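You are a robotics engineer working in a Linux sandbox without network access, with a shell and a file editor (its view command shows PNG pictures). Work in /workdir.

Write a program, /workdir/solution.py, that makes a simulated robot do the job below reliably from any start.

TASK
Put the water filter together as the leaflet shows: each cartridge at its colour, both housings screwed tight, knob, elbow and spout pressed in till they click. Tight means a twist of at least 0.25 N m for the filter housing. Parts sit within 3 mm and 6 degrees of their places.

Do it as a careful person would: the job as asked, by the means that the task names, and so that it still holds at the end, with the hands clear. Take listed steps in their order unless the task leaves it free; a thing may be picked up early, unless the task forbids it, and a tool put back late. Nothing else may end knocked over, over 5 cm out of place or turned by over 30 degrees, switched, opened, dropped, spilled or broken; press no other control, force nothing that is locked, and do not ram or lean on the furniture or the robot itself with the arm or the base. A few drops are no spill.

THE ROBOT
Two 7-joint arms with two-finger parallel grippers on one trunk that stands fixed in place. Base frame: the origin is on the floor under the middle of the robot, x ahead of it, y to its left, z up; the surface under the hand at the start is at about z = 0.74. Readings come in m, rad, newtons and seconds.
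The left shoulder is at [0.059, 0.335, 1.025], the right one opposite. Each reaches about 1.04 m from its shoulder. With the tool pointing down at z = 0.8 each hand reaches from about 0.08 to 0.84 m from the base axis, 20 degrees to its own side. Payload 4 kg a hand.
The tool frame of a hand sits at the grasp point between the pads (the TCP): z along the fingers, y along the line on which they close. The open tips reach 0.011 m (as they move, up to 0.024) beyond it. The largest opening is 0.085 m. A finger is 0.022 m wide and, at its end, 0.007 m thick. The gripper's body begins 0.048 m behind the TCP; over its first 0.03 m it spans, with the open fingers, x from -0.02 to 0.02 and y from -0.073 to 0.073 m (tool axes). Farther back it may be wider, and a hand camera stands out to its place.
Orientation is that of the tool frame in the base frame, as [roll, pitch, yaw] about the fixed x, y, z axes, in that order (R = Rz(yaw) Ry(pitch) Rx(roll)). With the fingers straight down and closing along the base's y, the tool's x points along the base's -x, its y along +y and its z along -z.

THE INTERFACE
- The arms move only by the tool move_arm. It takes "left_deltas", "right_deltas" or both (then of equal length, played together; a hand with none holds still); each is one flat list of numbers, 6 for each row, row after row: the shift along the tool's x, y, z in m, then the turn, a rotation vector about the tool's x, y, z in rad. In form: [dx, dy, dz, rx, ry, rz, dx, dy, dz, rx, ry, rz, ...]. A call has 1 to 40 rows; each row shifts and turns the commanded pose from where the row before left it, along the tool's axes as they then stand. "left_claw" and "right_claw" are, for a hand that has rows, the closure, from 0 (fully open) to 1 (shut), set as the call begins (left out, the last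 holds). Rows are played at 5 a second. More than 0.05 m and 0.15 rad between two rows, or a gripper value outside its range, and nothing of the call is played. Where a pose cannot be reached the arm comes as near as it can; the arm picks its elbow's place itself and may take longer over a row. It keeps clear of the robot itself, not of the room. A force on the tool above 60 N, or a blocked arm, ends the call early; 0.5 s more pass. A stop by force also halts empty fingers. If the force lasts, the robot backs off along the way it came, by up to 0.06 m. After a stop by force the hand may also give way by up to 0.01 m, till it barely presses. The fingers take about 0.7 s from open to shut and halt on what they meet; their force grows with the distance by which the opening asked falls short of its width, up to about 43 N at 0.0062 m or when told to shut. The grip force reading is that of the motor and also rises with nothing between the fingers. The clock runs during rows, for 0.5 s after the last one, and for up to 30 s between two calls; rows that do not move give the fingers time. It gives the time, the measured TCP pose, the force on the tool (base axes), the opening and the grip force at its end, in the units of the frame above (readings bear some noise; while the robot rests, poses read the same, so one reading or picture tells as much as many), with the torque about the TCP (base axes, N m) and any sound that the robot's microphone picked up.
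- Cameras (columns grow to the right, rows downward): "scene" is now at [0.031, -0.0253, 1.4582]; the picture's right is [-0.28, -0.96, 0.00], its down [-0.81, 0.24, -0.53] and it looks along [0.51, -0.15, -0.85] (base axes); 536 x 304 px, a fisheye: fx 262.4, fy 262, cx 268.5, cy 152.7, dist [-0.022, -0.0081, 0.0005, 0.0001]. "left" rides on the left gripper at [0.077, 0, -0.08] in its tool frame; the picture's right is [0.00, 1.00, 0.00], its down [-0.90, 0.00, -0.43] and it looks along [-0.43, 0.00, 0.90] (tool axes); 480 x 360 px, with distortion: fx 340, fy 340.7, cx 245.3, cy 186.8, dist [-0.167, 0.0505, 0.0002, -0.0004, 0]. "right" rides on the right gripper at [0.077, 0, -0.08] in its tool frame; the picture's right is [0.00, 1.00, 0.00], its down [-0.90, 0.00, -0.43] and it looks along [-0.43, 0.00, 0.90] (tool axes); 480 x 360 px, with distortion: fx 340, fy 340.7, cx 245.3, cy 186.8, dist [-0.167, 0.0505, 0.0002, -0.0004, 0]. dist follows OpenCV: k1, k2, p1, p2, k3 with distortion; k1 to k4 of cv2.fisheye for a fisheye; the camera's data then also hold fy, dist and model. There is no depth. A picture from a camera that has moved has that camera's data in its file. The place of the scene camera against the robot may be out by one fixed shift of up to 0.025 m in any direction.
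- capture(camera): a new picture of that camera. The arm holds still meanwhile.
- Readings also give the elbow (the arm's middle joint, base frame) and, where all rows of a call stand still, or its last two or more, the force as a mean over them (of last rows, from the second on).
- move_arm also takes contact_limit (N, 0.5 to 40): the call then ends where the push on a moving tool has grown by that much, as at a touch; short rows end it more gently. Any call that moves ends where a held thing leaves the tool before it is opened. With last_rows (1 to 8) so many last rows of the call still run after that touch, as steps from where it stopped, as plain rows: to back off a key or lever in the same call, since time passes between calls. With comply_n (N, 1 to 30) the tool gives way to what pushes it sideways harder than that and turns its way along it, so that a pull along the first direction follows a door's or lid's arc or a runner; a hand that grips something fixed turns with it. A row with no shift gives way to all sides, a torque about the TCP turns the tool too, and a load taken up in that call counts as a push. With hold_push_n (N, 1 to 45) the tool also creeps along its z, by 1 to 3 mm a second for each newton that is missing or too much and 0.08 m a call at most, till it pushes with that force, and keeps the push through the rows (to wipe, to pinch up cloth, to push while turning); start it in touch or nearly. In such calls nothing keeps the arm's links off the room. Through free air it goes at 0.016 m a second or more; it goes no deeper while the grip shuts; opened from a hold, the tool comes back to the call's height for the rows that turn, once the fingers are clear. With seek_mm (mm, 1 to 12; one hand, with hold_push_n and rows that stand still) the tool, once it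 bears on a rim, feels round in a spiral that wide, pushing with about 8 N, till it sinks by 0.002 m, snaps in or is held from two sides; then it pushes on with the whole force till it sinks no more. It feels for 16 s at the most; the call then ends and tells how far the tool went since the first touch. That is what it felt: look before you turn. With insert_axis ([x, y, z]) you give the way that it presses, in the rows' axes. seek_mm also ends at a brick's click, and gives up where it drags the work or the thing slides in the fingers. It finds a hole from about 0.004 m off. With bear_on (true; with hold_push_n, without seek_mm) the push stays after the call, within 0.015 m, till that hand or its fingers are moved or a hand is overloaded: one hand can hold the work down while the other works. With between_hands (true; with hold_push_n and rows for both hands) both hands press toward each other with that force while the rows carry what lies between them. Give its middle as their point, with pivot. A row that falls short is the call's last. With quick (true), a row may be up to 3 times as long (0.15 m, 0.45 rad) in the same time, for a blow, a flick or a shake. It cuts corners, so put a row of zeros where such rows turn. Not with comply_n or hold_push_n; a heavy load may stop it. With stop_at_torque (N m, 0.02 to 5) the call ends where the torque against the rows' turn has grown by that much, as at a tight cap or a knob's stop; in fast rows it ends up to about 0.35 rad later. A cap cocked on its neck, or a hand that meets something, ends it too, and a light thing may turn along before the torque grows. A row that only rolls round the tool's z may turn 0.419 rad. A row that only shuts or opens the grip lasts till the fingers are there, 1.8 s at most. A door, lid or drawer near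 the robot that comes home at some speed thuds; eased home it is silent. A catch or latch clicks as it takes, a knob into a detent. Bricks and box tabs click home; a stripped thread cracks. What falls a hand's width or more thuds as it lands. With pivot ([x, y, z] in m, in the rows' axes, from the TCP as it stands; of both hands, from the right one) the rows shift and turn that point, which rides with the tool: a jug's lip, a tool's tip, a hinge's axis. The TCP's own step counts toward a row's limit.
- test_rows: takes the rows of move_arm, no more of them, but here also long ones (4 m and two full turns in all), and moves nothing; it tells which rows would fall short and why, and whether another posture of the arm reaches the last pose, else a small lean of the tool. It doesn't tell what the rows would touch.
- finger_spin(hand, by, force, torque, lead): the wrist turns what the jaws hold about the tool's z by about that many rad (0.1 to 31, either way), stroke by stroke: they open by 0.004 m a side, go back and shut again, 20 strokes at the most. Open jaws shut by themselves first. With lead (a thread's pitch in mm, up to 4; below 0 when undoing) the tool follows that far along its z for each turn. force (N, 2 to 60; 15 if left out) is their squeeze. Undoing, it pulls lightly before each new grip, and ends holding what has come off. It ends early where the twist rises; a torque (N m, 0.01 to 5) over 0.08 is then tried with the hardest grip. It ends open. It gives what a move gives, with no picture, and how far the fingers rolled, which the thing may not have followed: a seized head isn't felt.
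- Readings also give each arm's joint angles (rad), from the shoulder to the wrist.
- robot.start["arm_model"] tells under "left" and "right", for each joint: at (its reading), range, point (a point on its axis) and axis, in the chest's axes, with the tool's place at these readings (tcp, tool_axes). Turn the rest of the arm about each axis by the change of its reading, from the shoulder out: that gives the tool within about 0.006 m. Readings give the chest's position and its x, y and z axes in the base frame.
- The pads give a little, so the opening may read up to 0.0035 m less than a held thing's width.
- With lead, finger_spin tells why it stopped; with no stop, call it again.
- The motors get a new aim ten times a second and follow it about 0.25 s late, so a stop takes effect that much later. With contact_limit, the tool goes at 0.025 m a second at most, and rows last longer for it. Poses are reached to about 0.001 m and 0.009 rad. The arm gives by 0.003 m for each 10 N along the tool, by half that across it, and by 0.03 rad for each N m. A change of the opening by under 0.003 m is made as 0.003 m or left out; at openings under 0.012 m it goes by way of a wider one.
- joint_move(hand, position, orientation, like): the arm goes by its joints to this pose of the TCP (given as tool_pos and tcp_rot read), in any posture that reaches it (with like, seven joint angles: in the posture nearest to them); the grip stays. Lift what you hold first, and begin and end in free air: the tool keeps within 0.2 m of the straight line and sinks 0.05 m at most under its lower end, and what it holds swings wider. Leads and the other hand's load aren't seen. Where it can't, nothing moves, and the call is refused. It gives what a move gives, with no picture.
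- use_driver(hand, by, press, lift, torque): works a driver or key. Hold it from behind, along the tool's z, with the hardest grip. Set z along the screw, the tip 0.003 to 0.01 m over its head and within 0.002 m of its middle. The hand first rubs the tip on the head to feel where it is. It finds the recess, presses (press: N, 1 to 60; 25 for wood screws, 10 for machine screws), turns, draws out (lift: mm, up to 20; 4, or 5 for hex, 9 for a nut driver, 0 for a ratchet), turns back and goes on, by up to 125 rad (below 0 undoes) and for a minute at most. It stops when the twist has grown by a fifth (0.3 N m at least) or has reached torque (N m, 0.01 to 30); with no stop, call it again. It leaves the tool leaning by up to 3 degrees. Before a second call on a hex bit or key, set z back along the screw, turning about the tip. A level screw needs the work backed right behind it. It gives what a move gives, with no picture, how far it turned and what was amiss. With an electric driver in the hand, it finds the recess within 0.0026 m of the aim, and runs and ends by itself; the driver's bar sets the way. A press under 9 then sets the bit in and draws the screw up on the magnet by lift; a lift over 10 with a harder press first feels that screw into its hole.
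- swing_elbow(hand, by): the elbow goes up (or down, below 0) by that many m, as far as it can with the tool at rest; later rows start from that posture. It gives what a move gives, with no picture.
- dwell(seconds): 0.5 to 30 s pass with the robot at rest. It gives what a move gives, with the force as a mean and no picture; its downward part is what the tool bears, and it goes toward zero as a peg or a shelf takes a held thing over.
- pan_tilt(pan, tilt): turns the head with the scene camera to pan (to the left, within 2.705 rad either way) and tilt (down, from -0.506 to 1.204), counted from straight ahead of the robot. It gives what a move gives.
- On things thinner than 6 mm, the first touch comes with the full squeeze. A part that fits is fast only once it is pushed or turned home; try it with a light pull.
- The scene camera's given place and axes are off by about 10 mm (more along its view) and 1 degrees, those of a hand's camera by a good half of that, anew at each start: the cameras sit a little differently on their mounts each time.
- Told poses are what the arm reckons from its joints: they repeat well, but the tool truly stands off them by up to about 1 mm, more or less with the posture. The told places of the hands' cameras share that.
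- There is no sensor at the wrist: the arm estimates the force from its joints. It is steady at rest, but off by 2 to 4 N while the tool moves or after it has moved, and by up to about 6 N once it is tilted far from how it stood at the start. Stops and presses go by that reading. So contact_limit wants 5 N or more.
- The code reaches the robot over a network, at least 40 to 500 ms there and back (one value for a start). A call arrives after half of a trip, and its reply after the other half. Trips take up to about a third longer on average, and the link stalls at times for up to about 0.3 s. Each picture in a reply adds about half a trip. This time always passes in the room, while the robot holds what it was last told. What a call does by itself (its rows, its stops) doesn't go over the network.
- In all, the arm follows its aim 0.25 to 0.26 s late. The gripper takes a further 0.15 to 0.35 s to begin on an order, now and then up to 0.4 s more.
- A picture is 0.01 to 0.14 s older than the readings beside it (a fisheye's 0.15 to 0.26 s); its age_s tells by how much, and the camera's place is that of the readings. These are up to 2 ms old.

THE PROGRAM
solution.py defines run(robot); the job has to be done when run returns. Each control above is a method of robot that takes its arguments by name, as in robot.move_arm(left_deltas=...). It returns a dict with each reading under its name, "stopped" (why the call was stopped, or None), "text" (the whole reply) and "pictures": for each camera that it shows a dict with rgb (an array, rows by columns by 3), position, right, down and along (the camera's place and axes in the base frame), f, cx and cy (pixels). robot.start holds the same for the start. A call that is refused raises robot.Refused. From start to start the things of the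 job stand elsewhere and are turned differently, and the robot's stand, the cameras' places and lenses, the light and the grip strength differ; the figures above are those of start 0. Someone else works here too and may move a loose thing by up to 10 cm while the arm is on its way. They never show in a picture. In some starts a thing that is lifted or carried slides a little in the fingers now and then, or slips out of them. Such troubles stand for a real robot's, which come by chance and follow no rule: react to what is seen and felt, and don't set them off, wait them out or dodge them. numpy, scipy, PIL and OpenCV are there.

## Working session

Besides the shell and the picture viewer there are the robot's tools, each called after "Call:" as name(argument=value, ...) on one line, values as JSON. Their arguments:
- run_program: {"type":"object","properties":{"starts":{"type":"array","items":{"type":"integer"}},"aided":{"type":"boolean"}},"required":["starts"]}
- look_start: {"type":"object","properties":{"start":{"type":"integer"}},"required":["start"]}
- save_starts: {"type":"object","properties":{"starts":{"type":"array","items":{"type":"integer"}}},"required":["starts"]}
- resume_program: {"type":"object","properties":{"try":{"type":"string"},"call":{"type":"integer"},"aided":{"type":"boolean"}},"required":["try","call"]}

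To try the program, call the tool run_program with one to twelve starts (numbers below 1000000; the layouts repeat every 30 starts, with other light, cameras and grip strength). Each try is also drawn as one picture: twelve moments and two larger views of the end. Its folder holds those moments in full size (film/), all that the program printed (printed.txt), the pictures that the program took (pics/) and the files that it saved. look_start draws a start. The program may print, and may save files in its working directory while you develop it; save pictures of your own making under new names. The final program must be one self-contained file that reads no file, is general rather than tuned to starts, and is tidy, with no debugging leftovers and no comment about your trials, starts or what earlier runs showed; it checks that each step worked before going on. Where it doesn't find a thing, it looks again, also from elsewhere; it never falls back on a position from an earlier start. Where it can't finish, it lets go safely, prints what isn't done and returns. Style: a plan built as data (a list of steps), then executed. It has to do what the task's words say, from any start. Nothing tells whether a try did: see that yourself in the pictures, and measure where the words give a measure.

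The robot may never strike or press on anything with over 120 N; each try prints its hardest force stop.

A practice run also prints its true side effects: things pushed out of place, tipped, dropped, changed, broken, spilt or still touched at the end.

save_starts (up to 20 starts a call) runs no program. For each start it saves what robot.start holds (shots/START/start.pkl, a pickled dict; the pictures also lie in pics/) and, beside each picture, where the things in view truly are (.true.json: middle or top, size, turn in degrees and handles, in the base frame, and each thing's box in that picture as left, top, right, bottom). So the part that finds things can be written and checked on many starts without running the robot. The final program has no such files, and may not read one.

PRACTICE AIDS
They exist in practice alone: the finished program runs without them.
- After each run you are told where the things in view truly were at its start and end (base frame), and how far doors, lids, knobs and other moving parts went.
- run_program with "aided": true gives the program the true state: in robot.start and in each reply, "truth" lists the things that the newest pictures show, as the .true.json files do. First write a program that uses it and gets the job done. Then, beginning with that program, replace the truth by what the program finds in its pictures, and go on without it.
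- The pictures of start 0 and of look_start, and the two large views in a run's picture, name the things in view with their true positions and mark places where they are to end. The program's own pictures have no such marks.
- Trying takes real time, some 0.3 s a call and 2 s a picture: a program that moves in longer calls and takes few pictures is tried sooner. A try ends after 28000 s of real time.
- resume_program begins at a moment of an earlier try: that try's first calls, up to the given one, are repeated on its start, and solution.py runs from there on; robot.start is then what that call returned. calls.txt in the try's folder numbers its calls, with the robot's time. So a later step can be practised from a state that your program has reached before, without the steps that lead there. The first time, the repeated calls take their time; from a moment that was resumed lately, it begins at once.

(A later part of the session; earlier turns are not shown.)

```bash
cd /workdir; cat src/62_grips* src/70_lookout*
```

```text
# ---------------------------------------------------------------- ways to hold and to fit the parts

SPINS = pose(about(2, np.arange(24) * np.pi / 12))
Grip = namedtuple("Grip", "T width opening")

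# The pads, width apart and this deep from their tips, pinch the part at this height on its z or so far aside (mm).
# The tool leans from that z by each of the tilts (degrees), about the line on which the jaws close.
# Leaning pads that only press are set off by corner, so that their lower corner comes over the part's middle.
Hold = namedtuple("Hold", "width height depth tilts cost aside corner axes", defaults=(0.0, 0.0, 0.0, np.eye(4)))


def room_in(solids, poses, balls):
    """The least room between some solids and a set of balls, for each pose of these."""
    return (solids.distance(apply(poses, balls[:, :3]), 0.06) - balls[:, 3]).min(axis=-1)


def can_grip(kind, T, width, opening):
    """For tool poses in a part's frame: whether the open hand gets there, and then only the pads touch the part."""
    pads_shut = pad_balls(width)
    fits = room_in(kind.shape, T, hand_balls(width)[len(pads_shut):]) > 0.002
    if opening > width:
        for pad in np.split(pads_shut, 2):
            fits &= np.abs(room_in(kind.shape, T, pad) - 0.0007) < 0.0018
        for back in (0.0, 0.012, 0.03):
            fits[fits] = room_in(kind.shape, backed(T[fits], back), hand_balls(opening)) > 0.003
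    return fits


def foot_hidden(T):
    """A cost for a tool pose, in a part's frame, whose camera looks down along the part and misses its foot."""
    return 3 * max(0.5 - angle_between(place(T, mm(*HAND_CAMERA)), UP), 0)


class Grips:
    """Tool poses in a part's frame: a row for each way to hold it and, if it is round, a column for each turn."""

    def __init__(self, kind, holds, gaps=(12, 5)):
        self.kind, rows = kind, []
        for hold, gap in product(holds, gaps):
            width, opening = mm(hold.width, hold.width + 2 * gap)
            tilts = np.radians(sorted({side * tilt for tilt in hold.tilts for side in (-1, 1)} - {-180}))
            R = about(1, tilts) @ about(0, np.pi)
            pinch = mm(*((-hold.corner * np.sign(t), hold.aside, hold.height + 5.3 * abs(np.sin(t))) for t in tilts))
            T = hold.axes @ SPINS @ pose(R, pinch - (fingertip(width) - hold.depth / 1000) * R[:, :, 2])[:, None]
            T = T if kind.round else T.reshape(-1, 1, 4, 4)
            rows += [(t, (width, opening), hold.cost + 0.3 * (gap < gaps[0]) + foot_hidden(t[0]))
                     for t in T[can_grip(kind, T[:, 0], width, opening)]]
        self.T, self.jaws, self.cost = map(np.array, zip(*rows))

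    def one(self, row, column):
        return Grip(self.T[row, column], *self.jaws[row])

    def levelled(self, T):
        """The same grips, turned a little so that some close level on a part that lies at this pose."""
        x, y, z = T[2, :3]
        out = copy(self)
        out.T = pose(about(2, wrapped(len(SPINS) * np.arctan2(y, x)) / len(SPINS) * (abs(z) < 0.9))) @ self.T
        return out

    def varied(self, T, chance, count=9000):
        """Less neat grips for a part that lies awkwardly: slid along the pads and turned about the pinch."""
        tools = T @ self.T
        rows, columns = chance.choice(np.argwhere((tools[..., 2, 2] < -0.3) & (np.abs(tools[..., 2, 1]) < 0.4)), count).T
        step = chance.uniform(-1, 1, (count, 6)) * (0.006, 0, 0.0025, 0.13, 0.5, 0.13)
        out = copy(self)
        out.T, out.jaws = nudged(self.T[rows, columns], step, 0.018 * UP)[:, None], self.jaws[rows]
        out.cost = self.cost[rows] + np.linalg.norm(step * (60, 0, 100, 3, 0.5, 3), axis=1)
        keep = np.zeros(count, bool)
        for jaws in np.unique(out.jaws, axis=0):
            same = np.all(out.jaws == jaws, axis=1)
            keep[same] = can_grip(self.kind, out.T[same, 0], *jaws)
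        out.T, out.jaws, out.cost = out.T[keep], out.jaws[keep], out.cost[keep]
        return out


class Fitting:
    """How a kind of part goes to its seat; heights in mm above the seat.

    It meets a guide at each of its entries, counts as in once it has sunk so far, and is let go at rest by opening
    the jaws by release. If it is a push fit, the grip may push it with that force, and the fingertips press it so.
    """

    def __init__(self, kind, holds, entries, sunk, rest=0, release=10, push=0, presses=None, gaps=(12, 5), room=0.7):
        self.kind, self.holds, self.gaps, self.push, self.presses = kind, holds, gaps, push, presses
        self.entries, (self.sunk, self.rest, self.release, self.room) = mm(*entries), mm(sunk, rest, release, room)

    @cached_property
    def grips(self):
        return Grips(self.kind, self.holds, self.gaps)

    def way_in(self, tool):
        """The way of a tool that has this pose when its part is seated: down from above, and back."""
        resting = shifted(tool, self.rest * UP)
        return [shifted(tool, (self.entries[0] + 0.04) * UP), shifted(tool, self.entries[-1] * UP), resting,
                backed(resting, 0.03), backed(resting, 0.075)]

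    def way_out(self, tool):
        """The way of a tool that grips a part at this pose: in along the fingers, and up."""
        return [backed(tool, 0.1), backed(tool, 0.035), tool, shifted(tool, max(self.entries[0] + 0.03, 0.09) * UP)]


def from_above(width, height, depth=5.7, steepest=40, corner=0.0):
    return [Hold(width, height, depth, (tilt,), 0.012 * tilt, corner=corner) for tilt in range(0, steepest + 1, 10)]


def pressing(top, width=0):
    return from_above(width, top + 5.7, corner=6.5)


SIDEWAYS = 45, 60, 75, 90
CARTRIDGE_HOLDS = from_above(33.6, 66, 14) + [Hold(33.6, height, 13, SIDEWAYS) for height in (22, 42, 60)]
FITTINGS = {fitting.kind: fitting for fitting in (
    Fitting(SEAL, [Hold(6.5, 6.7, 5.7, (tilt,), 0.2 * tilt, side * 22.3) for tilt, side in product((0, 4, 8, 15), (-1, 1))],
            (14,), 19, rest=17.5, release=6.3, gaps=(7.5,), room=-3),
    Fitting(PLEATED, CARTRIDGE_HOLDS, (18,), 6),
    Fitting(RESIN, CARTRIDGE_HOLDS, (18,), 6),
    Fitting(CENTRER, from_above(41.8, 7, steepest=60), (10,), 8.5, push=28, presses=pressing(8, 15)),
    Fitting(HOUSING, from_above(48.5, 90, 14) + [Hold(48.5, height, 16, SIDEWAYS) for height in (42, 62, 82)],
            (102, 10), 8.2, rest=6),
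    Fitting(KNOB, from_above(24.8, 10) + [Hold(24.8, 5, 10, (45, 60, 90, 120, 150, 180), 0.3)], (13,), 6,
            push=30, presses=pressing(18)),
    Fitting(ELBOW, from_above(17.2, 23) + from_above(14.6, 36.5)
            + [Hold(17.2, 21.5, 5.5, (50, 60), 0.4), Hold(17.2, 11, 5.5, (80, 90, 100, 110, 120)),
               Hold(17.2, 10, 3.5, (80, 90, 100, 110, 120), 0.3), Hold(9.2, 1, 5.7, (135, 160, 180), 0.5),
               Hold(42.5, -4, 6, range(15, 180, 15), 0.3, axes=pose(about(1, -np.pi / 2), mm(0, 0, 21.25)))], (14,), 9,
            presses=pressing(42.5)),
    Fitting(SPOUT, [Hold(7.8, 40, 7, (20, 30, 40, 50, 60, 75)), Hold(7.8, 65, 3.5, (60, 90, 120), 0.8),
                    Hold(7.8, 85, 8, (0, 15), 1.2)], (14,), 9, push=52))}


def rated(hand, tools, jaws, way, obstacles, steepest, room=0.0007):
    """Costs of tool poses (n, m, 4, 4) with the way that each stands for; jaws are each row's shut and open width."""
    tilt = angle_between(tools[..., :3, 2], -UP)
    cost, jaws = np.full(tilt.shape, np.inf), np.asarray(jaws)
    for shut, opened in np.unique(jaws, axis=0):
        chosen = np.all(jaws == (shut, opened), axis=1)[:, None] & (tilt < steepest)
        if chosen.any():
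            cost[chosen] = hand.rate(way(tools[chosen]), np.r_[pad_balls(shut), hand_balls(opened)], obstacles, room)
    return cost + 0.35 * tilt ** 2


def cheapest(cost):
    return np.unravel_index(cost.argmin(), cost.shape)


class Planner:
    """Chooses hands and grips that bring a part of some kind to its seat, at once or from hand to hand."""

    def __init__(self, hands, fitting, seat):
        self.hands, self.fitting, self.seat, self.grips = hands, fitting, seat, fitting.grips
        self.seat_costs = {}

    def seating(self, hand, tools, widths, obstacles):
        jaws = np.c_[widths, widths + self.fitting.release]
        return rated(hand, self.seat @ tools, jaws, self.fitting.way_in, obstacles, 1.65, self.fitting.room)

    def best_seating(self, hand, grip, obstacles):
        """The cost and the tool's pose for seating a part that is held with this grip."""
        tools = (SPINS if self.fitting.kind.round else SPINS[:1]) @ grip.T
        cost = self.seating(hand, tools[None], np.array([grip.width]), obstacles)[0]
        return cost.min(), self.seat @ tools[cost.argmin()]

    def row_costs(self, hand, obstacles):
        """What it costs this hand to seat the part with each row of the grips."""
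        if hand not in self.seat_costs:
            self.seat_costs[hand] = self.seating(hand, self.grips.T, self.grips.jaws[:, 0], obstacles).min(axis=1)
        return self.seat_costs[hand]

    def best_taking(self, taker, held, obstacles):
        """The cost and the grip with which a hand takes over a part that is held like this, and seats it."""
        loose = held.width + self.fitting.release
        giver = Solids(hand_solids(held.T, held.width) + hand_solids(backed(held.T, 0.003), loose))
        costs = self.row_costs(taker, obstacles) + self.grips.cost + 1.5
        best = np.inf, None
        for row in np.argsort(costs):
            if costs[row] >= best[0]:
                break
            tools, balls = self.grips.T[row], np.r_[tuple(map(hand_balls, self.grips.jaws[row]))]
            room = room_in(giver, np.array([backed(tools, back) for back in (0.0, 0.015, 0.04)]), balls).min(axis=0)
            cost = costs[row] + np.where(room > 0.0025, 100 * np.maximum(0.01 - room, 0), np.inf)
            if cost.min() < best[0]:
                best = cost.min(), self.grips.one(row, cost.argmin())
        return best

    def picking(self, hand, T, grips, obstacles):
        """What it costs this hand to pick a part up from this pose with each of the grips."""
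        tools = T @ grips.T
        cost = rated(hand, tools, grips.jaws, self.fitting.way_out, obstacles, 1.1, 0.0)
        for T in hand.shunned:
            cost += 3 * np.exp(-2 * np.sum(((tools - T) * (1, 1, 1, 40)) ** 2, axis=(-1, -2)))
        return cost + grips.cost[:, None] + 2 * tools[..., 2, 1] ** 2

    def best_pick(self, T, obstacles):
        """The cost, the hand and the grip of the best pick from this pose that leads to the seat."""
        grips = self.grips.levelled(T)
        picks = {hand: self.picking(hand, T, grips, obstacles) for hand in self.hands}
        best = np.inf, None, None
        for hand, cost in picks.items():
            total = cost + self.row_costs(hand, obstacles)[:, None]
            if total.min() < best[0]:
                best = total.min(), hand, grips.one(*cheapest(total))
        for (hand, cost), taker in zip(picks.items(), self.hands[::-1]):
            for row in np.argsort(cost.min(axis=1))[:8]:
                if cost[row].min() + self.row_costs(taker, obstacles).min() + 1.5 >= best[0]:
                    break
                grip = grips.one(row, cost[row].argmin())
                total = cost[row].min() + self.best_taking(taker, grip, obstacles)[0]
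                if total < best[0]:
                    best = total, hand, grip
        return best

    def any_pick(self, T, obstacles, chance):
        """The cost, the hand and the grip of a pick that at least gets the part out of where it lies."""
        best = np.inf, None, None
        for grips, hand in product((self.grips.levelled(T), self.grips.varied(T, chance)), self.hands):
            cost = self.picking(hand, T, grips, obstacles)
            if cost.min(initial=np.inf) < best[0]:
                best = cost.min(), hand, grips.one(*cheapest(cost))
        return best


# ---------------------------------------------------------------- going places and looking

LEEWAY = mm((0, 0, 0), (-50, 0, 0), (-100, 0, 0), (0, 50, 0), (0, -50, 0), (0, 0, 40), (-60, 0, 40), (50, 0, 0),
            (-150, 0, 40))
DOME = np.array([distance * np.array([np.cos(up) * np.cos(around), np.cos(up) * np.sin(around), np.sin(up)])
                 for distance, up, around in product((0.21, 0.28), np.radians([25, 40, 55, 72]), np.arange(16) * np.pi / 8)])


class Lookout:
    """The two hands, as they move about over the scene and take pictures of it."""

    def __init__(self, robot):
        readings = dict(robot.start)
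        self.robot, self.chance = robot, np.random.default_rng(0)
        self.hands = [Hand(robot, side, readings) for side in ("left", "right")]
        self.scene = Scene(self.chance)
        self.unseen, self.base_lost = [], False

    def other(self, hand):
        return self.hands[1 - self.hands.index(hand)]

    def fixtures(self, *without):
        return Solids(TRUNK + self.unseen + self.scene.solids(*without))

    def obstacles(self, hand, more=()):
        return Solids(self.fixtures(hand.part).items + self.other(hand).solids() + list(more))

    def keep_above(self, height):
        """Sets the height under which things may stand that have not been found."""
        self.unseen = block((200, -900, 0), (1300, 900, 1000 * height), TABLE, 0) if height else []

    def travel(self, hand, way):
        """Takes a hand to the first of some poses, in a posture from which it can go on through the rest."""
        cost, q, _, _ = hand.postures(np.array([way]))
        q = hand.arm.solve(way[0], q[0, 0]) if np.isfinite(cost[0]) else None
        if q is None:
            raise NoWay(f"the {hand.side} hand does not reach that far")
        known = TRUNK + self.scene.solids(hand.part) + self.other(hand).solids()
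        route, hand.refuge = hand.route(q, [Solids(group) for group in (known, self.unseen) if group], self.chance), None
        for q in route:
            hand.swing(q)
        hand.refuge, hand.idle = hand.T, hand.force

    def park(self, hand, first=True):
        """Takes a hand out of the way, after the other one if that hems it in."""
        spot = mm(400, 480 * hand.outward, 1130)
        if np.linalg.norm(hand.T[:3, 3] - spot) > 0.02:
            T = pose(frame(-UP, (1, 0, 0)), spot) @ SPINS
            try:
                self.travel(hand, [T[hand.postures(T[:, None])[0].argmin()]])
            except NoWay:
                if not first:
                    raise
                self.park(self.other(hand), False)
                self.park(hand, False)

    def view(self, hand):
        picture = self.robot.capture(camera=hand.side)["pictures"][hand.side]
        return View(hand.camera, picture, hand.T, hand.solids() + self.other(hand).solids())

    def aim_camera(self, hand, target, eyes, costs, keep_clear=()):
        """Takes a hand's camera to the best of some places, facing the target; tells whether there was one."""
        rolls = SPINS[::2]
        T = (pose(frame(target - eyes), eyes)[:, None] @ rolls @ inverse(hand.mount)).reshape(-1, 4, 4)
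        cost = hand.rate([T], hand.balls(), self.obstacles(hand, keep_clear), 0.015) + np.repeat(costs, len(rolls))
        wrists = backed(T, hand.arm.hand)[:, :3, 3]
        apart = hand.outward * (wrists[:, 1] - backed(self.other(hand).T, hand.arm.hand)[1, 3])
        cost += np.where(apart > 0.08, 10 * np.maximum(0.22 - apart, 0), np.inf)
        for _ in range(3):
            best = cost.argmin()
            if not np.isfinite(cost[best]):
                break
            try:
                self.travel(hand, [T[best]])
                return True
            except NoWay:
                cost[np.linalg.norm(wrists - wrists[best], axis=1) < 0.12] = np.inf
        return False

    def tour(self, hand, stops):
        """The views from about these pairs of a target and an eye."""
        return [self.view(hand) for target, eye in stops
                if self.aim_camera(hand, target, eye + LEEWAY, 5 * np.linalg.norm(LEEWAY, axis=1))]

    def watch(self, hand, points, eyes_so_far, keep_clear=(), scale=1.0):
        """Takes a camera to where it sees some points freely, and from another side than the other eyes did."""
        target = np.mean(points, axis=0)
        spots = (np.array(points)[:, None] + 0.015 * np.r_[np.eye(3), -np.eye(3)[:2]]).reshape(-1, 3)
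        eyes, things = target + scale * DOME, Solids(self.scene.solids())
        hands = Solids(self.other(hand).solids() + list(keep_clear))
        costs = 3 * np.linalg.norm(DOME, axis=1) + 0.5 * unit(DOME)[:, 2]
        for k, eye in enumerate(eyes):
            rays, reach = unit(spots - eye), np.linalg.norm(spots - eye, axis=1)
            costs[k] += 3 * np.mean((things.cast(eye, rays)[0] < reach - 0.04) | (hands.cast(eye, rays)[0] < reach))
        for eye in eyes_so_far:
            costs += 1.5 * (unit(DOME) @ unit(eye - target)) ** 2
        return self.aim_camera(hand, target, eyes, costs, keep_clear)

    def wide_views(self, aside=0.0):
        stops = mm(((680, 50, 750), (480, 180, 1170)), ((740, 280, 750), (600, 180, 1150)),
                   ((520, 300, 750), (520, 440, 1170))) + aside * self.chance.normal(size=(3, 2, 3)) * (1, 1, 0)
        return [view for hand in self.hands for view in self.tour(hand, stops * (1, hand.outward, 1))]

    def close_views(self):
        """Views of both ends of the board, and of the base."""
        views, board = [], self.scene.board.T
        for hand in self.hands:
            side, middle = np.array([1, hand.outward, 1]), board[:3, 3]
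            far, near = apply(board, mm((230, -130, 10), (230, 80, 10)) * (np.sign(board[1, 0]) * hand.outward, 1, 1))
            stops = [(far, far + mm(-100, 80, 320) * side), (near, near + mm(40, -100, 320) * side)]
            stops += [(middle + mm(0, 30, 50) * side, middle + eye * side)
                      for eye in mm((0, -80, 270), (-80, 80, 270), (30, 150, 260))]
            views += self.tour(hand, stops)
            self.park(hand)
        return views

    def survey(self):
        """Finds the station, what stands round it and the loose parts."""
        scene = self.scene
        for hand in self.hands:
            if hand.T[2, 3] < 1.06:
                hand.slide(shifted(hand.T, (1.07 - hand.T[2, 3]) * UP))
        self.keep_above(1.012)
        for aside in (0.0, 0.04, 0.08):
            views = self.wide_views(aside)
            if scene.find_station(views) and scene.find_leaflet(views):
                break
        else:
            raise Mishap("the filter's base and its leaflet were not found")
        self.keep_above(0.905)
        views += self.close_views()
        scene.base.T, scene.board.T, _ = calibrate(views, scene.base.T, scene.board.T, (4, 3, 2, 2))
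        scene.find_tray(views)
        scene.find_all(scene.parts, views)
        self.keep_above(None)

    def views_round(self, point, count):
        """Views of a point from several sides."""
        views = []
        for hand in sorted(self.hands, key=lambda hand: -hand.outward * point[1]):
            self.park(self.other(hand))
            while len(views) < count and self.watch(hand, [point], [view.eye for view in views], scale=1.35):
                views.append(self.view(hand))
            if views:
                break
        return views

    def find_base(self):
        """Looks for the base again after it has been moved."""
        self.keep_above(0.93)
        for hand in self.hands:
            self.park(hand)
        views = self.wide_views(0.02)
        self.keep_above(None)
        if not self.scene.find_base(views):
            raise Mishap("the base was not found")
        self.base_lost = False

    def find_lost(self, needed):
        """Looks for the parts whose places are not known: round where each was last seen, and then all over.

        Only for a part of the needed kind is a search that failed made again.
        """
        scene = self.scene
        for part in [part for part in scene.parts if part.T is None and (part.kind is needed or not part.hunted)]:
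            part.hunted = True
            self.keep_above(0.86)
            views, near = [], part.last_seen
            if near is not None:
                near, part.last_seen = np.r_[near[:2], TABLE_HEIGHT + 0.03], None
                views = self.views_round(near, 3)
                scene.review(views, near)
            if not (views and scene.find(part, views, 0.3, near)):
                for hand in self.hands:
                    self.park(hand)
                scene.find_all([other for other in scene.parts if other.T is None], views + self.wide_views(0.03) + self.close_views())
            self.keep_above(None)
        if all(part.T is None for part in scene.parts if part.kind is needed):
            raise Mishap(f"the {needed.name} was not found")
```

```bash
cd /workdir; cat src/57_scene*; grep -n "ADRIFT\|SEATED" src/55*; cat dev/c20.py; cat dev/dry2.py
```

```text
# ---------------------------------------------------------------- what is known of the scene

class Body:
    """One thing, with its pose once it has been found."""

    def __init__(self, kind):
        self.kind, self.T, self.fast = kind, None, False
        self.last_seen = self.rest = None
        self.hunted = self.swivelled = False

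    @property
    def middle(self):
        return place(self.T, self.kind.middle)

    def lose(self):
        if self.T is not None:
            self.T, self.last_seen, self.hunted = None, self.middle, False

    def solids(self):
        return [] if self.T is None else self.kind.shape.at(self.T)


def best_views(views, point, most=6):
    return sorted((view for view in views if view.shows(point)), key=lambda view: np.linalg.norm(view.eye - point))[:most]


class Scene:
    """The things on the table, and how they are found in views."""

    def __init__(self, chance):
        self.chance = chance
        self.base, self.board, self.leaflet, self.tray = map(Body, (copy(BASE), BOARD, LEAFLET, TRAY))
        self.parts = [Body(kind) for kind in (RESIN, SPOUT, SEAL, SEAL, PLEATED, HOUSING, HOUSING, KNOB, ELBOW,
                                              CENTRER, CENTRER)]

    def solids(self, *without):
        table = block((250, -1500, -200), (1500, 1500, 0), TABLE, 0, pose(p=TABLE_HEIGHT * UP))
        bodies = [self.base, self.board, self.leaflet, self.tray] + self.parts
        return table + [item for body in bodies if body not in without for item in body.solids()]

    def join(self, part, seat):
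        """Makes a part one with the base."""
        self.parts.remove(part)
        self.base.kind.shape = Solids(self.base.kind.shape.items + part.kind.shape.at(seat))

    def on_base(self, part):
        return np.all(np.abs(place(inverse(self.base.T), part.middle) - mm(0, 0, 140)) < mm(135, 50, 100))

    def move_base(self, T):
        """Puts the base at this pose, with what lies on it."""
        for part in [part for part in self.parts if part.T is not None and self.on_base(part)]:
            part.T = T @ inverse(self.base.T) @ part.T
        self.base.T = T

    def find_base(self, views):
        """Searches the views for the base, round where it was."""
        guess = nudged(self.base.T, self.chance.normal(size=(6000, 6)) * mm(60, 60, 0, 0, 0, 300))
        guess = pose(frame(UP, guess[:, :3, 0]), guess[:, :3, 3])
        fit = max((Fit(self.base.kind, T, views, self.solids(self.base, self.tray), np.multiply(SLIDING, 5), (9, 6, 4, 3, 2))
                   for T in search(BASE, Evidence(views, []), guess, None, self.chance)[0]), key=lambda fit: fit.share)
        if fit.share > 0.45:
            self.move_base(fit.T)
        return fit.share > 0.45

    def track_base(self, views, point):
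        """Follows the base, which may slide on its board; a point of it matters most.

        The arms reckon their places a little differently, so the base is put where the first view has it, and the
        other views are set right by what they show of it. Returns the views that show it.
        """
        base, others, shown = self.base, self.solids(self.base, self.tray), []
        level = pose(frame(UP, base.T[:3, 0]), np.r_[base.T[:2, 3], TABLE_HEIGHT])
        for view in views:
            fit = follow(base.kind, level, [view], others, SLIDING, self.chance)
            if fit.share < 0.6:
                wider = follow(base.kind, level, [view], others, np.multiply(SLIDING, 5), self.chance)
                fit = wider if wider.share > fit.share + 0.1 else fit
            if fit.share > (0.45 if fit.found > 150 else 0.65) and fit.found > 20:
                T = self.anchor(view, fit.T, point)
                if shown:
                    view.told = base.T @ inverse(T) @ view.told
                else:
                    self.move_base(T)
                shown.append(view)
        return shown

    def anchor(self, view, T, point):
        """The base's pose that best fits what a view shows of it round this point."""
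        items, piece = self.base.kind.shape.items, copy(self.base.kind)
        gaps = np.array([Solids([item]).distance(point[None], 1.0)[0] for item in items])
        for radius in gaps.min() + mm(80, 35):
            piece.shape, piece.middle = Solids(compress(items, gaps < radius)), point
            others = self.solids(self.base, self.tray) + list(compress(self.base.kind.shape.at(T), gaps >= radius))
            fit = Fit(piece, T, [view], others, (0.001,) * 3 + (0.002,) * 3, (3, 2, 2))
            T = fit.T if fit.found > 20 else T
        return T

    def track(self, part, views, spread, axes=None, elsewhere=()):
        """Follows a part that is expected within spread of where it was, or elsewhere; tells how well it fits, if at all."""
        others = self.solids(part, self.tray)
        fit = max((follow(part.kind, T, views, others, spread, self.chance, axes) for T in (part.T, *elsewhere)),
                  key=lambda fit: fit.share)
        if fit.share < 0.5:
            wider = follow(part.kind, part.T, views, others, np.multiply(spread, 3), self.chance, axes)
            fit = wider if wider.share > fit.share + 0.1 else fit
        if fit.share < 0.3 or fit.latest < 0.2:
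            return 0.0
        part.T = fit.T
        return fit.share

    def find_station(self, views):
        """Finds the base and the board under it, and with them the errors of the cameras' mounts."""
        evidence = Evidence(views, [])
        guess = guesses(BASE, evidence, mm(300, -550, 780), mm(1000, 550, 800), self.chance)
        for T in search(BASE, evidence, guess, None, self.chance, slack=0.008)[0][:3]:
            for view in views:
                view.camera.correction = np.eye(4)
            base, board, share = calibrate(views, T, T, (16, 14, 12, 10, 8, 6, 4, 3, 2, 2))
            if share > 0.6:
                self.base.T, self.board.T = base, board
                return True
        return False

    def keep_out(self):
        """The space over the board, into which nothing that stands beside it can reach."""
        return Solids(block((-300, -160, -100), (300, 120, 300), WOOD, 0, self.board.T))

    def find_leaflet(self, views):
        """Looks for the leaflet's print behind the board."""
        guess = nudged(self.board.T @ pose(p=mm(0, 160, 0)), self.chance.normal(size=(5000, 6)) * mm(40, 25, 0, 0, 0, 60))
        T, score = search(LEAFLET, Evidence(views, self.board.solids()), guess, self.keep_out(), self.chance)
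        self.leaflet.T, self.leaflet.score = T[0], score[0]
        return score[0] > 0.25

    def find_tray(self, views):
        """Looks for the tray of cloth beside either end of the board."""
        spots = self.chance.uniform(mm(415, -250, 0), mm(600, 250, 0), (6000, 3))
        spots[::2, 0] *= -1
        guess = self.board.T @ pose(about(2, self.chance.normal(size=len(spots)) * 0.1), spots)
        T, score = search(TRAY, Evidence(views, self.board.solids() + self.leaflet.solids()), guess, self.keep_out(), self.chance)
        fits = [Fit(TRAY, t, views, self.solids(self.tray), (0.02, 0.02, 1e-4, 1e-4, 1e-4, 0.1), (14, 10, 7, 5, 3, 2))
                for t in T]
        self.tray.T = max(fits, key=lambda fit: fit.found * (clearance(TRAY, fit.T, self.keep_out()) > 0)).T
        self.tray.score = score[0]

    def resting(self, kind, low, high, ground):
        """Poses of a part that lies or stands anywhere in a region; one with a stem stands only in a stand or a port."""
        x, y = np.meshgrid(*(np.arange(a, b, 0.006) for a, b in zip(low[:2], high[:2])))
        eye = (low + high) / 2 + 30 * UP
        rays = unit(np.c_[x.ravel(), y.ravel(), np.full(x.size, TABLE_HEIGHT)] - eye)
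        spots = eye + rays * ground.cast(eye, rays)[0].clip(0, 31)[:, None]
        R = any_turns(len(spots), self.chance) @ about(0, self.chance.choice([-0.5, 0.5], len(spots)) * np.pi)
        lying = pose(R, spots + kind.shape.size[:, 0].max() * UP - R @ kind.middle)
        if kind.stem:
            spots = np.repeat(np.r_[apply(self.board.T, mm(*((*xy, 14) for xy in STANDS))),
                                    apply(self.base.T, mm((*INLET, 46), (*OUTLET, 46)))], 200, axis=0)
        return np.r_[lying, pose(any_turns(len(spots), self.chance), spots)]

    def fit(self, part, T, views):
        """Fits a part freely and then, if it seems to stand upright or to lie flat, settled on what is under it."""
        kind, others = part.kind, self.solids(part, self.tray)
        free = max((Fit(kind, T, views, others, ADRIFT, reaches) for reaches in (NEAR, FAR)), key=lambda fit: fit.share)
        z = free.T[:3, 2]
        if kind.stem and abs(z[2]) < 0.3:
            R = frame(z * (1, 1, 0), np.cross(UP, z)) @ about(2, [kind.droop, np.pi - kind.droop])
        elif not kind.stem and (abs(z[2]) > 0.97 or kind is KNOB):
            R = frame(np.sign(z[2]) * UP, free.T[:3, 0])[None]
        else:
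            return free
        T, ground = pose(R, place(free.T, kind.middle) - R @ kind.middle + 0.006 * UP), Solids(others)
        for _ in range(3):
            T = shifted(T, -clearance(kind, T, ground)[:, None] * UP)
        settled = max((Fit(kind, t, views, others, RESTING, (3, 2, 2)) for t in T), key=lambda fit: fit.share)
        return settled if settled.share > 0.85 * free.share else free

    def review(self, views, point):
        """Fits the loose parts round a point anew, as they may have been brushed."""
        for part in self.parts:
            if part.T is not None and np.linalg.norm(part.middle - point) < 0.15 and not self.on_base(part):
                showing = best_views(views, part.middle)
                fit = self.fit(part, part.T, showing) if len(showing) > 1 else None
                if fit and fit.share > 0.6:
                    part.T = fit.T

    def find_all(self, parts, views):
        """Searches the views for some parts; those that show most clearly come first, and explain what they hide."""
        for least, part in product((0.45, 0.3, 0.2), parts):
            if part.T is None:
                self.find(part, views, least)

    def find(self, part, views, least, near=None):
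        """Searches the views for a part, on and round the board or near a point; tells whether it rates at least so well."""
        kind = part.kind
        corners = apply(self.board.T, mm(*oblong(450, 330, 0))) if near is None else near + mm((130,) * 3, (-130,) * 3)
        low, high = np.r_[corners.min(axis=0)[:2], TABLE_HEIGHT], np.r_[corners.max(axis=0)[:2], TABLE_HEIGHT + 0.11]
        known = [body for body in self.parts + [self.leaflet] if body is not part]
        evidence = Evidence(views, self.base.solids()[1:] + [item for body in known for item in body.solids()])
        ground = Solids(self.solids(part, self.tray))
        guess = np.r_[guesses(kind, evidence, low, high, self.chance), self.resting(kind, low, high, ground)]
        found, score = search(kind, evidence, guess, ground, self.chance)
        best, rating = None, 0.0
        for T in found[score > score[0] - 0.2]:
            showing = best_views(views, place(T, kind.heart))
            turned = nudged(T, (0, 0, 0, np.pi, 0, 0), kind.middle if kind is not HOUSING else kind.heart)
            for fit in (self.fit(part, t, showing) for t in ([T, turned] if kind.round else [T])):
                amiss = max(abs(clearance(kind, fit.T, ground)) - 0.003, 0)
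                merit = fit.share * evidence.agreement(kind, fit.T[None], 0.002)[0] - 30 * amiss
                if merit > rating:
                    best, rating = fit, merit
        part.rating = rating
        if rating > least:
            part.T = best.T
            if kind in (SEAL, CENTRER, KNOB) and part.T[2, 2] < 0:
                part.T = nudged(part.T, (0, 0, 0, np.pi, 0, 0), kind.middle)
        return rating > least


102:ADRIFT, RESTING = (0.004, 0.004, 0.004, 0.15, 0.15, 0.15), (0.004, 0.004, 0.0002, 0.002, 0.002, 0.15)
105:SEATED = 0.002, 0.002, 0.003, 0.03, 0.03, 0.15
"""elbow yaw in the inspection under tighter priors"""
from c15 import *
E=[]; 
for run in sys.argv[1:]:
  for d in sorted(glob.glob(f'../runs/{run}_start*')):
    R=Run(run+':'+d.split('start')[-1]); ch=np.random.default_rng(0); last=None; cases_=[]
    for f in R.follows:
        if 'inlet' in f['kind'] and 'inspect' in f['where']:
            k=tuple(v[0] for v in f['views'])
            if k==last: cases_.append((prev,f))
            last=k; prev=f
    for f0,f in cases_:
        V=R.of(f); tr={t['name']:t for v in V for t in v.truth or []}; seat=f['T']
        if 'inlet elbow' not in tr or 'filter base' not in tr: continue
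        truth=tr['inlet elbow']['yaw']+w(yaw(seat)-tr['filter base']['yaw'])
        r=[w(yaw(max((f0,f),key=lambda x:x['share'])['out'])-truth)]
        def fit(views,spread): return w(yaw(max((Fit(ELBOW,seat@pose(about(2,a),mm(0,0,1)),views,f['others'],spread) for a in (0,-.15,.15)),key=lambda x:x.share).T)-truth)
        for s in ((.001,.001,.002,.015,.015,.15),(.0003,.0003,.002,.005,.005,.15),(.0001,.0001,.002,.002,.002,.15)): r+=[fit(V,s),fit(V[:1],s)]
        print(d[-3:],tr['inlet elbow']['tilt'],' '.join(f'{a:+5.1f}' for a in r),flush=True) if max(map(abs,r))>3.5 else 0; E.append(r)
print(len(E),'rms',np.sqrt(np.mean(np.square(E),0)).round(1),'mean',np.mean(E,0).round(1),'max',np.abs(E).max(0).round(1))
"""Dry run of the job with stubbed perception."""
import sys, os, pickle, numpy as np
sys.path.insert(0,'/workdir/dev')
from mock import Mock
def one(st):
    os.makedirs(f'/tmp/dry_start{st}',exist_ok=True); os.chdir(f'/tmp/dry_start{st}')
    g={}; exec(compile(open('/workdir/solution.py').read(),'/workdir/solution.py','exec'),g)
    f=pickle.load(open(f'/workdir/data/fit{st%30}.pkl','rb')); S=g['Scene']; left=list(f['parts'])
    def station(s,v): s.base.T,s.board.T=f['B'],f['D']; return True
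    def leaflet(s,v): s.leaflet.T=f['L']; return True
    def tray(s,v): s.tray.T=f['Y']
    def find(s,p,v,least,near=None):
        for i,(n,T) in enumerate(left):
            if n==p.kind.name: p.T=T; del left[i]; return True
    S.find_station,S.find_leaflet,S.find_tray,S.find=station,leaflet,tray,find
    g['calibrate']=lambda v,a,b,r:(a,b,1)
    S.track_base=lambda s,v,p:list(v); S.anchor=lambda s,v,p:None
    def track(s,part,views,spread,axes=None,elsewhere=()):
        n=part.kind.name
        if len(elsewhere)==4:
            if 'true' not in seen: part.T=g['nudged'](part.T,[0,0,0,0,0,.15]); seen.add('true'); print(st,'true_up looked')
        elif elsewhere and (n!='filter housing' or part.fast) and (n!='sealing ring' or 'slip_down' in seen):
            part.T=elsewhere[0]
            if n=='inlet elbow' and 'swivel' not in seen: part.T=g['nudged'](part.T,[0,0,.004,0,0,.1])
        return 1.0
    S.review=lambda s,v,p:None
    S.track=track; seen=set()
    H=g['Hand']; shut=H.shut
    def sh(h,w,*a): m.aim=w; shut(h,w,*a); m.aim=0
    H.shut=sh
    class M(Mock):
        aim=0; strokes=0
        def close(s,h,w): return max(w,s.aim)
        def move_arm(s,**k):
            r=Mock.move_arm(s,**k); fr=sys._getframe(); names=[]
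            while fr: names.append(fr.f_code.co_name); fr=fr.f_back
            seen.update(names)
            if 'push' in names and ('press_home' in names or len(g['SPY']['job'].scene.parts) in (1,6,7)): r['heard']='snap'
            if 'stop_at_torque' in k:
                s.strokes+=1
                if s.strokes%3==0: r['left_ft_torque']=r['right_ft_torque']=[0,0,.7]; r['stopped']='twist'
            return r
    m=M(g,st); g['run'](m); print(st,'t',round(m.t),'calls',m.calls,flush=True)
if __name__=='__main__':
    from multiprocessing import Pool
    Pool(2,maxtasksperchild=1).map(one,list(map(int,sys.argv[1:])),1)
```

```bash
cd /workdir; cp -r src /tmp/src_021; sed -n 95,171p src/55_search.py; grep -n "round\|stem" src/35_kinds.py; ls dev; cat dev/c15.py | head -40
```

```text
        T = pose(R, place(T, kind.heart) + change[..., :3] - R @ kind.heart)
        score = rated(T.reshape(-1, 4, 4), max(step, slack)).reshape(T.shape[:2])
        T, score = T[np.arange(len(T)), score.argmax(axis=1)], score.max(axis=1)
    order = np.argsort(-score)
    return T[order], score[order]


ADRIFT, RESTING = (0.004, 0.004, 0.004, 0.15, 0.15, 0.15), (0.004, 0.004, 0.0002, 0.002, 0.002, 0.15)
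SLIDING, HELD = (0.002, 0.002, 1e-6, 1e-6, 1e-6, 0.01), (0.003, 0.0015, 0.003, 0.04, 0.1, 0.06)
LYING, STANDING = (0.002, 0.002, 0.0008, 0.04, 0.04, 0.06), (0.002, 0.002, 0.0008, 0.004, 0.004, 0.06)
SEATED = 0.002, 0.002, 0.003, 0.03, 0.03, 0.15
NEAR, FAR = (5, 4, 3, 2, 2), (12, 9, 6, 4, 3, 2)


class Fit:
    """A pose fitted to the edges in some views; spread tells how far it may shift and turn about the axes.

    Its share is that of the edges which were found in all the views, its latest that in the last view.
    """

    def __init__(self, kind, T, views, others, spread, reaches=NEAR, axes=None):
        self.T, self.share, self.found, self.latest = T, 0.0, 0.0, 0.0
        pivot = pose(axes, place(T, kind.middle))
        rest, x = inverse(pivot) @ T, np.zeros(6)

        def residuals(x):
            moved = nudged(pivot, x) @ rest
            return np.concatenate([match.residuals(moved) for match in matches])

        for reach in reaches:
            matches = [Match(view, kind.shape, nudged(pivot, x) @ rest, others, reach) for view in views]
            if sum(len(match.sure) for match in matches) < 8:
                return
            x = least_squares(residuals, np.concatenate([match.weights for match in matches]), x, spread, reach / 2)
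        hits = np.concatenate([match.sure for match in matches]) * (np.abs(residuals(x)) < 1.2)
        trust = np.concatenate([match.trust for match in matches])
        self.T, self.share, self.found = nudged(pivot, x) @ rest, hits @ trust / trust.sum(), hits.sum()
        last = len(hits) - len(matches[-1].sure)
        self.latest = (hits[last:].sum() + 3 * self.share) / (len(hits) - last + 3)


def follow(kind, T, views, others, spread, chance, axes=None):
    """The best of the fits from a pose and from those poses round it that agree best with the views."""
    pivot = pose(axes, place(T, kind.middle))
    guess = nudged(pivot, chance.normal(size=(1500, 6)) * spread) @ inverse(pivot) @ T
    score = Evidence(views, []).agreement(kind, guess, 0.0015)
    starts = [(T, FAR)] + [(t, NEAR) for t in (T, *guess[np.argsort(-score)[:2]])]
    return max((Fit(kind, t, views, others, spread, reaches, axes) for t, reaches in starts),
               key=lambda fit: fit.share - 0.025 * np.linalg.norm(difference(pivot, fit.T @ inverse(T) @ pivot) / spread))


def calibrate(views, base, board, reaches):
    """Fits the cameras' mounts, the base and the board to the edges of these two."""
    cameras = list({id(view.camera): view.camera for view in views}.values())
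    x = np.r_[np.zeros(6), np.ravel([difference(np.eye(4), camera.correction) for camera in cameras])]
    spread = np.r_[np.tile([0.02, 0.02, 0.05], 2), np.tile([0.006] * 3 + [0.01] * 3, len(cameras))]

    def poses(x):
        mounts = {id(camera): nudged(np.eye(4), step) for camera, step in zip(cameras, x[6:].reshape(-1, 6))}
        return nudged(base, [*x[:2], 0, 0, 0, x[2]]), nudged(board, [*x[3:5], 0, 0, 0, x[5]]), mounts

    def residuals(x):
        *things, mounts = poses(x)
        return np.concatenate([match.residuals(things[k], match.view.told @ mounts[id(match.view.camera)])
                               for k, match in matches])

    for reach in reaches:
        at_base, at_board, _ = poses(x)
        matches = [(0, Match(view, BASE.shape, at_base, BOARD.shape.at(at_board), reach)) for view in views]
        matches += [(1, Match(view, BOARD.shape, at_board, BASE.shape.at(at_base), reach)) for view in views]
        x = least_squares(residuals, np.concatenate([match.weights for _, match in matches]), x, spread, reach / 2)
        for camera in cameras:
            camera.correction = poses(x)[2][id(camera)]
    found = np.concatenate([match.sure for _, match in matches]) * (np.abs(residuals(x)) < 1.0)
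    return *poses(x)[:2], found.mean()


6:    A round thing looks the same however it is turned about its own z; a flat one can only stand upright.
7:    One with a stem stands in a hole that deep, or else lies on its side with its branch drooping by that angle.
10:    def __init__(self, name, solids, tints=(), marks=None, round=True, flat=False, stem=0, droop=0.0):
11:        self.name, self.shape, self.round, self.flat = name, Solids(solids), round, flat
14:        self.middle = ((centres - extent).min(axis=0) + (centres + extent).max(axis=0)) / 2 * (UP if stem else 1)
18:        self.stem, self.droop = stem / 1000, droop
20:        self.bearing = self.balls[self.balls[:, 2] > self.stem]
33:    """Four walls round an oblong."""
53:            + lines([(-45, -34, DECK), (-105, -30, DECK)], 6, WHITE), round=False, flat=True)
58:             round=False, flat=True)
68:                            + lines([(146, 0, 55), (160, 0, 55)], 2, ORANGE)).at(LEAFLET_FACE), round=False, flat=True)
73:            + lines(oblong(15, 15, 50), 10, CLOTH), round=False, flat=True)
86:             + rod((0, 0, 36.8), (-24.5, 0, 36.8), 4.7, BLUE), (BLUE,), round=False, stem=14, droop=0.17)
91:             (STEEL,), round=False, stem=14)
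bm.py
c1.py
c10.py
c11.py
c12.py
c13.py
c14.py
c15.py
c16.py
c17.py
c18.py
c19.py
c2.py
c20.py
c3.py
c4.py
c5.py
c6.py
c7.py
c8.py
c9.py
cal0.pkl
cal0.py
dims.py
dry.py
dry2.py
ds.py
e1.py
e2.py
e3.py
ed.py
f.sh
fz.py
geo.pkl
geo.py
geo2.py
handchk.py
leaf.py
lf.py
lg.sh
load.py
mock.py
ov.py
ov2.py
p1.py
p2.py
p3.py
plib.py
r1.py
r2.py
r3.py
rf.py
rl.py
s1.py
s2.py
s3.py
show.py
spy.py
t1.py
t10.py
t11.py
t2.py
t3.py
t4.py
t5.py
t6.py
t7.py
t8.py
t9.py
tint.py
tr1.py
tr2.py
x1.py
x2.py
xlib.py
"""spout yaw from the top view, alone or with the earlier side views"""
from rl import *
def yaw(T): return np.degrees(np.arctan2(T[1,0],T[0,0]))
def w(a): return (a+180)%360-180
def cases(run):
  for d in sorted(glob.glob(f'../runs/{run}_start*')):
    R=Run(run+':'+d.split('start')[-1]); seen=set(); m=None
    for f in R.follows:
        if f['kind']=='filter base': base=f
        elif 'swan' in f['kind'] and 'line_up' in f['where']: m=f
        elif 'swan' in f['kind'] and 'true_up' in f['where'] and f['views'][0][0] not in seen:
            n=f['views'][0][0]; seen.add(n); top=R.of(f)[0]; side=R.of(m)
            tr={t['name']:t for t in top.truth or []}
            if 'swan neck spout' not in tr: continue
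            own=[v for v in side if v.side!=top.side]; 
            if not own: continue
            k=len(top.hands)//2; motion=top.hands[k][0]@inverse(own[0].hands[0][0])
            b=[t for v in side+[top] for t in v.truth or [] if t['name']=='filter base']
            be=w(yaw(base['out'])-b[-1]['yaw']) if b else 0
            yield d[-3:],n,R,f,base,top,side,motion,tr['swan neck spout']['yaw']+be
def moved(v,motion):
    v=copy(v); v.told=motion@v.told; v.hands=Solids(v.hands).at(motion); return v
if __name__=='__main__':
  E=[]
  for name,n,R,f,base,top,side,motion,truth in cases(sys.argv[1]):
    ch=np.random.default_rng(0); S=Scene(ch); S.base.kind=R.kind(base); S.base.T=base['out']; S.board.T=R.scene['D']; S.parts=[]
    T=f['T']; point=mm(105,20,46+18); side=[moved(v,motion) for v in side]
    def best(views,spread):
        fit=max((follow(SPOUT,T@pose(about(2,a)),views,f['others'],spread,ch) for a in (0,-.3,-.15,.15,.3)),key=lambda x:x.share); return w(yaw(fit.T)-truth),fit.share
    r=[best([top],SEATED),best(side+[top],SEATED)]
    # anchor the top view
    level=S.base.T; fit=follow(S.base.kind,level,[top],S.solids(S.base,S.tray),SLIDING,ch); A=S.anchor(top,fit.T,point); t2=copy(top); t2.told=S.base.T@inverse(A)@top.told
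    r+=[best(side+[t2],SEATED),best(side+[t2],(.001,.001,.002,.015,.015,.15))]
    print(name,n,' '.join(f'{a:+5.1f}/{s:.2f}' for a,s in r),f'base {fit.share:.2f} {fit.found:.0f}',np.round((t2.eye-top.eye)*1000,1),flush=True); E.append([a for a,s in r])
  print('rms',np.sqrt(np.mean(np.square(E),0)).round(1),'max',np.abs(E).max(0).round(1))
```

```bash
cd /workdir; cat dev/f.sh; for d in runs/02[01]_start*; do grep -B1 -i "snap" $d/log.txt | tail -2 | cut -c1-170 | head -1; done
```

```text
#!/bin/sh
# f.sh run:start t0 t1 pattern [width]
d=$(ls -d /workdir/runs/*${1%%:*}_start${1##*:})
awk -v a=$2 -v b=$3 '$1>=a && $1<=b' $d/log.txt | grep -v " pic " | grep -E "${4:-.}" | grep -v "${NOT:-follow filter base}" | sed -e 's/ true.*//' -e 's/ (cpu.*//' -e 's/[a-z_\/]*\/\([a-z_]*\/[a-z_]*\)/\1/' -e 's/move_ //' -e 's/stop_at_torque=0.50/ST/' -e 's/contact_limit=/c/' -e 's/\.00 / /' -e 's/STOP stopped in row \([0-9]*\).*/STOP \1/' -e "${M:-s/ | M [^|]*|/ |/}" -e 's/  */ /g' -e 's/follow //' -e 's/measure_grip.track/mg/' -e 's/\/track//' -e 's/\/play//' | cut -c1-${5:-140}
1450.0 # 662 insert/push R move_ 1  | p 111.2 30.4 103.8 | F -3.2 -2.1 23.0 | M 0.19 0.29 0.06 | w 8.1 g42  
1787.2 # 825 insert/push R move_ 1  | p 109.2 28.0 102.7 | F -2.1 1.4 9.5 | M -0.11 -0.61 -0.31 | w 8.0 g44  
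1504.5 # 707 insert/lower/feel/play L move_ 5 contact_limit=8.00 | p 107.0 27.6 116.5 | F -0.4 2.5 2.5 | M -0.11 0.13 -0.11 | w 7.9 g46 STOP stopped in row 3 (left hand):
1923.9 # 790 insert/lower/seek L move_ 6 hold_push_n=9.00 seek_mm=3.50 | p 105.6 30.6 103.7 | F 5.0 -3.8 8.5 | M 0.34 0.03 -0.13 | w 7.9 g43  
1553.2 # 724 insert/push R move_ 1  | p 108.3 30.3 104.7 | F -1.9 -0.3 16.4 | M -0.40 0.20 0.08 | w 8.1 g55  
1252.6 # 616 insert/push R move_ 1  | p 111.4 33.2 102.4 | F -3.8 -0.7 22.2 | M -0.19 -0.38 0.03 | w 8.0 g57  
1484.6 # 698 insert/push R move_ 1  | p 108.8 32.7 102.5 | F -3.8 -0.2 13.4 | M -0.56 -0.13 0.08 | w 7.9 g55  
1478.7 # 689 insert/push R move_ 1  | p 108.4 9.7 103.5 | F -1.3 -1.3 17.6 | M -0.05 0.33 0.13 | w 8.0 g49  
1424.7 # 667 insert/push R move_ 1  | p 108.5 6.7 101.3 | F -5.2 -1.7 16.2 | M -0.14 0.37 -0.04 | w 8.0 g48  
1523.2 # 651 insert/push R move_ 1  | p 105.3 34.4 103.3 | F -3.5 -1.7 22.8 | M -0.35 0.29 -0.15 | w 8.0 g47  
1785.9 # 820 insert/push R move_ 1  | p 108.3 7.9 102.2 | F -0.1 -2.8 17.6 | M 0.24 0.52 0.18 | w 8.1 g49  
1398.8 # 638 insert/push R move_ 1  | p 110.9 34.9 103.0 | F -0.9 -2.0 9.6 | M -0.22 0.25 0.18 | w 8.1 g48  
1755.7 # 782 insert/push R move_ 1  | p 108.8 32.1 102.4 | F -1.6 -1.7 19.1 | M -0.19 -0.17 0.41 | w 8.1 g49  
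1411.1 # 665 insert/push R move_ 1  | p 109.6 33.5 101.4 | F -4.0 -2.1 22.4 | M -0.29 -0.08 0.28 | w 8.0 g49  
1494.9 # 675 insert/push R move_ 1  | p 108.5 30.3 104.0 | F -1.4 -0.2 14.0 | M -0.31 0.09 0.29 | w 8.0 g46  
1482.3 # 665 insert/push L move_ 1  | p 108.2 35.0 102.4 | F -2.8 -0.5 9.6 | M 0.40 -0.07 0.27 | w 8.1 g47  
1653.6 # 721 insert/push R move_ 1  | p 104.9 33.2 101.9 | F -1.7 -2.0 22.1 | M 0.11 -0.04 0.03 | w 8.0 g51  
1495.1 # 690 insert/push L move_ 1  | p 107.7 31.2 102.9 | F -3.4 -0.4 17.9 | M 0.32 0.03 0.04 | w 8.1 g55  
1542.9 # 726 insert/push L move_ 1  | p 105.9 32.5 103.4 | F -2.6 3.4 19.6 | M -0.17 0.08 0.26 | w 8.0 g45  
1566.0 # 694 insert/push R move_ 1  | p 105.2 32.1 102.9 | F -2.4 -0.6 18.6 | M -0.44 -0.09 -0.10 | w 8.0 g49  
```

```bash
cd /workdir/dev; export OMP_NUM_THREADS=1 OPENBLAS_NUM_THREADS=1; cat c14.py; python3 c14.py swan 020 021 | cut -c1-200; for d in ../runs/02[01]_start*; do echo $d $(grep -E "snap" -B1 $d/log.txt | grep -oE " (insert|press_home|swivel)/[a-z_/]*" | tr '\n' ' '); done | cut -c1-200
```

```text
"""spout yaw errors (relative to the base's) by stage"""
from rl import *
def yaw(T): return np.degrees(np.arctan2(T[1,0],T[0,0]))
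def w(a): return (a+180)%360-180
for run in sys.argv[2:]:
  for d in sorted(glob.glob(f'../runs/{run}_start*')):
    R=Run(run+':'+d.split('start')[-1]); out=[]; best={}; be=0; fin=''
    for f in R.follows:
        tr=[t for v in f['views'] for t in R.views[v[0]]['truth'] or []]
        if f['kind']=='filter base':
            b=[t for t in tr if t['name']=='filter base']
            if b and f['share']>.5: be=w(yaw(f['out'])-b[-1]['yaw']); by=b[-1]['yaw']
        elif sys.argv[1] in f['kind'] and any(s in f['where'] for s in ('line_up','true_up','inspect')):
            s=[t for t in tr if t['name']==f['kind']]
            if not s: continue
            k=tuple(v[0] for v in f['views'])
            if k not in best or f['share']>best[k][0]: best[k]=(f['share'],'T' if 'true_up' in f['where'] else 'I' if 'inspect' in f['where'] else 'm',w(yaw(f['out'])-s[-1]['yaw'])-be); fin=w(s[-1]['yaw']-by)
    print(d[-3:],' '.join(f'{b}{c:+.1f}' for a,b,c in list(best.values())[:9]),'| final',fin)
211 m-6.1 m-5.9 T-1.8 T+0.4 T-0.7 I+1.3 I+1.2 I-0.0 I+0.9 | final 1.0
212 m-12.2 m-11.9 T-6.0 T+0.9 T+2.4 I+1.3 I+1.9 | final -2.0
217 m-10.3 m-9.7 m-10.0 m-9.8 T+1.5 T+6.7 T+1.9 I+2.6 | final -3.0
222 m+3.6 m+4.6 T+11.2 T-1.0 T+2.5 I-0.6 | final -2.0
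228 m-12.5 m-10.0 m-9.1 m-7.7 T+2.2 T-5.7 T+2.0 I+0.9 | final -2.0
230 m-3.8 m-6.7 m-6.3 T-1.0 T+0.8 I-1.1 I-0.4 | final -1.0
231 m-17.3 m-13.1 m-12.9 T+0.5 T+1.2 I+0.0 I+0.2 I+0.4 I+0.6 | final -2.0
233 m-0.1 m+0.5 T-0.2 I+1.5 | final 0.0
238 m+0.6 m+0.4 T+0.3 I+1.8 | final -1.0
239 m-2.2 m-1.4 T+0.6 T-0.3 I+0.7 | final -1.0
240 m+0.9 m+0.2 T-0.2 I-1.6 | final 1.0
243 m-0.8 m-6.1 m-5.3 T-0.2 T-0.3 I+0.4 | final 1.0
249 m-19.2 m-18.5 T-0.2 T-0.6 I-1.5 | final 1.0
250 m-6.7 m-6.6 T+0.7 T+2.0 I+0.2 | final -1.0
251 m-23.2 m-23.4 T-0.3 T+0.0 I+0.5 | final 0.0
256 m-0.5 m+1.4 m+1.3 T+2.4 I+1.2 | final -3.0
257 m-0.8 m-1.6 m+0.2 T-1.7 I+0.8 | final 1.0
262 m-8.9 m-9.3 m-9.0 T+1.6 T+6.0 T-0.2 I+0.2 | final 0.0
264 m+0.1 m+1.8 m+1.7 T+7.6 T+4.8 I+2.2 | final -5.0
266 m-1.4 m+2.2 m+0.3 T-0.0 I-0.3 | final 0.0
../runs/020_start211 insert/push insert/push press_home/push press_home/push insert/push insert/push
../runs/020_start212 press_home/push press_home/push press_home/push press_home/push insert/push insert/push
../runs/020_start217 insert/push insert/push press_home/push press_home/push insert/lower/feel/play insert/lower/seek
../runs/020_start222 insert/push insert/push press_home/push press_home/push insert/lower/seek insert/lower/feel/play
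../runs/020_start228 press_home/push press_home/push press_home/push press_home/push insert/push insert/push
../runs/020_start230 insert/push insert/push press_home/push press_home/push insert/push insert/push
../runs/020_start231 insert/push insert/push press_home/push press_home/push insert/push insert/push
../runs/020_start233 insert/push insert/push press_home/push press_home/push insert/push insert/push
../runs/020_start238 insert/push insert/push press_home/push press_home/push insert/push insert/push
../runs/020_start239 insert/push insert/push press_home/push press_home/push insert/push insert/push
../runs/021_start240 press_home/push press_home/push press_home/push press_home/push insert/push insert/push
../runs/021_start243 insert/push insert/push press_home/push press_home/push insert/push insert/push
../runs/021_start249 insert/push insert/push press_home/push press_home/push insert/push insert/push
../runs/021_start250 insert/push insert/push press_home/push press_home/push insert/push insert/push
../runs/021_start251 insert/push insert/push press_home/push press_home/push insert/push insert/push
../runs/021_start256 insert/push insert/push press_home/push press_home/push insert/push insert/push
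../runs/021_start257 insert/push insert/push press_home/push press_home/push insert/push insert/push
../runs/021_start262 insert/push insert/push press_home/push press_home/push insert/push insert/push
../runs/021_start264 insert/push insert/push press_home/push press_home/push insert/push insert/push
../runs/021_start266 insert/push insert/push press_home/push press_home/push insert/push insert/push
```

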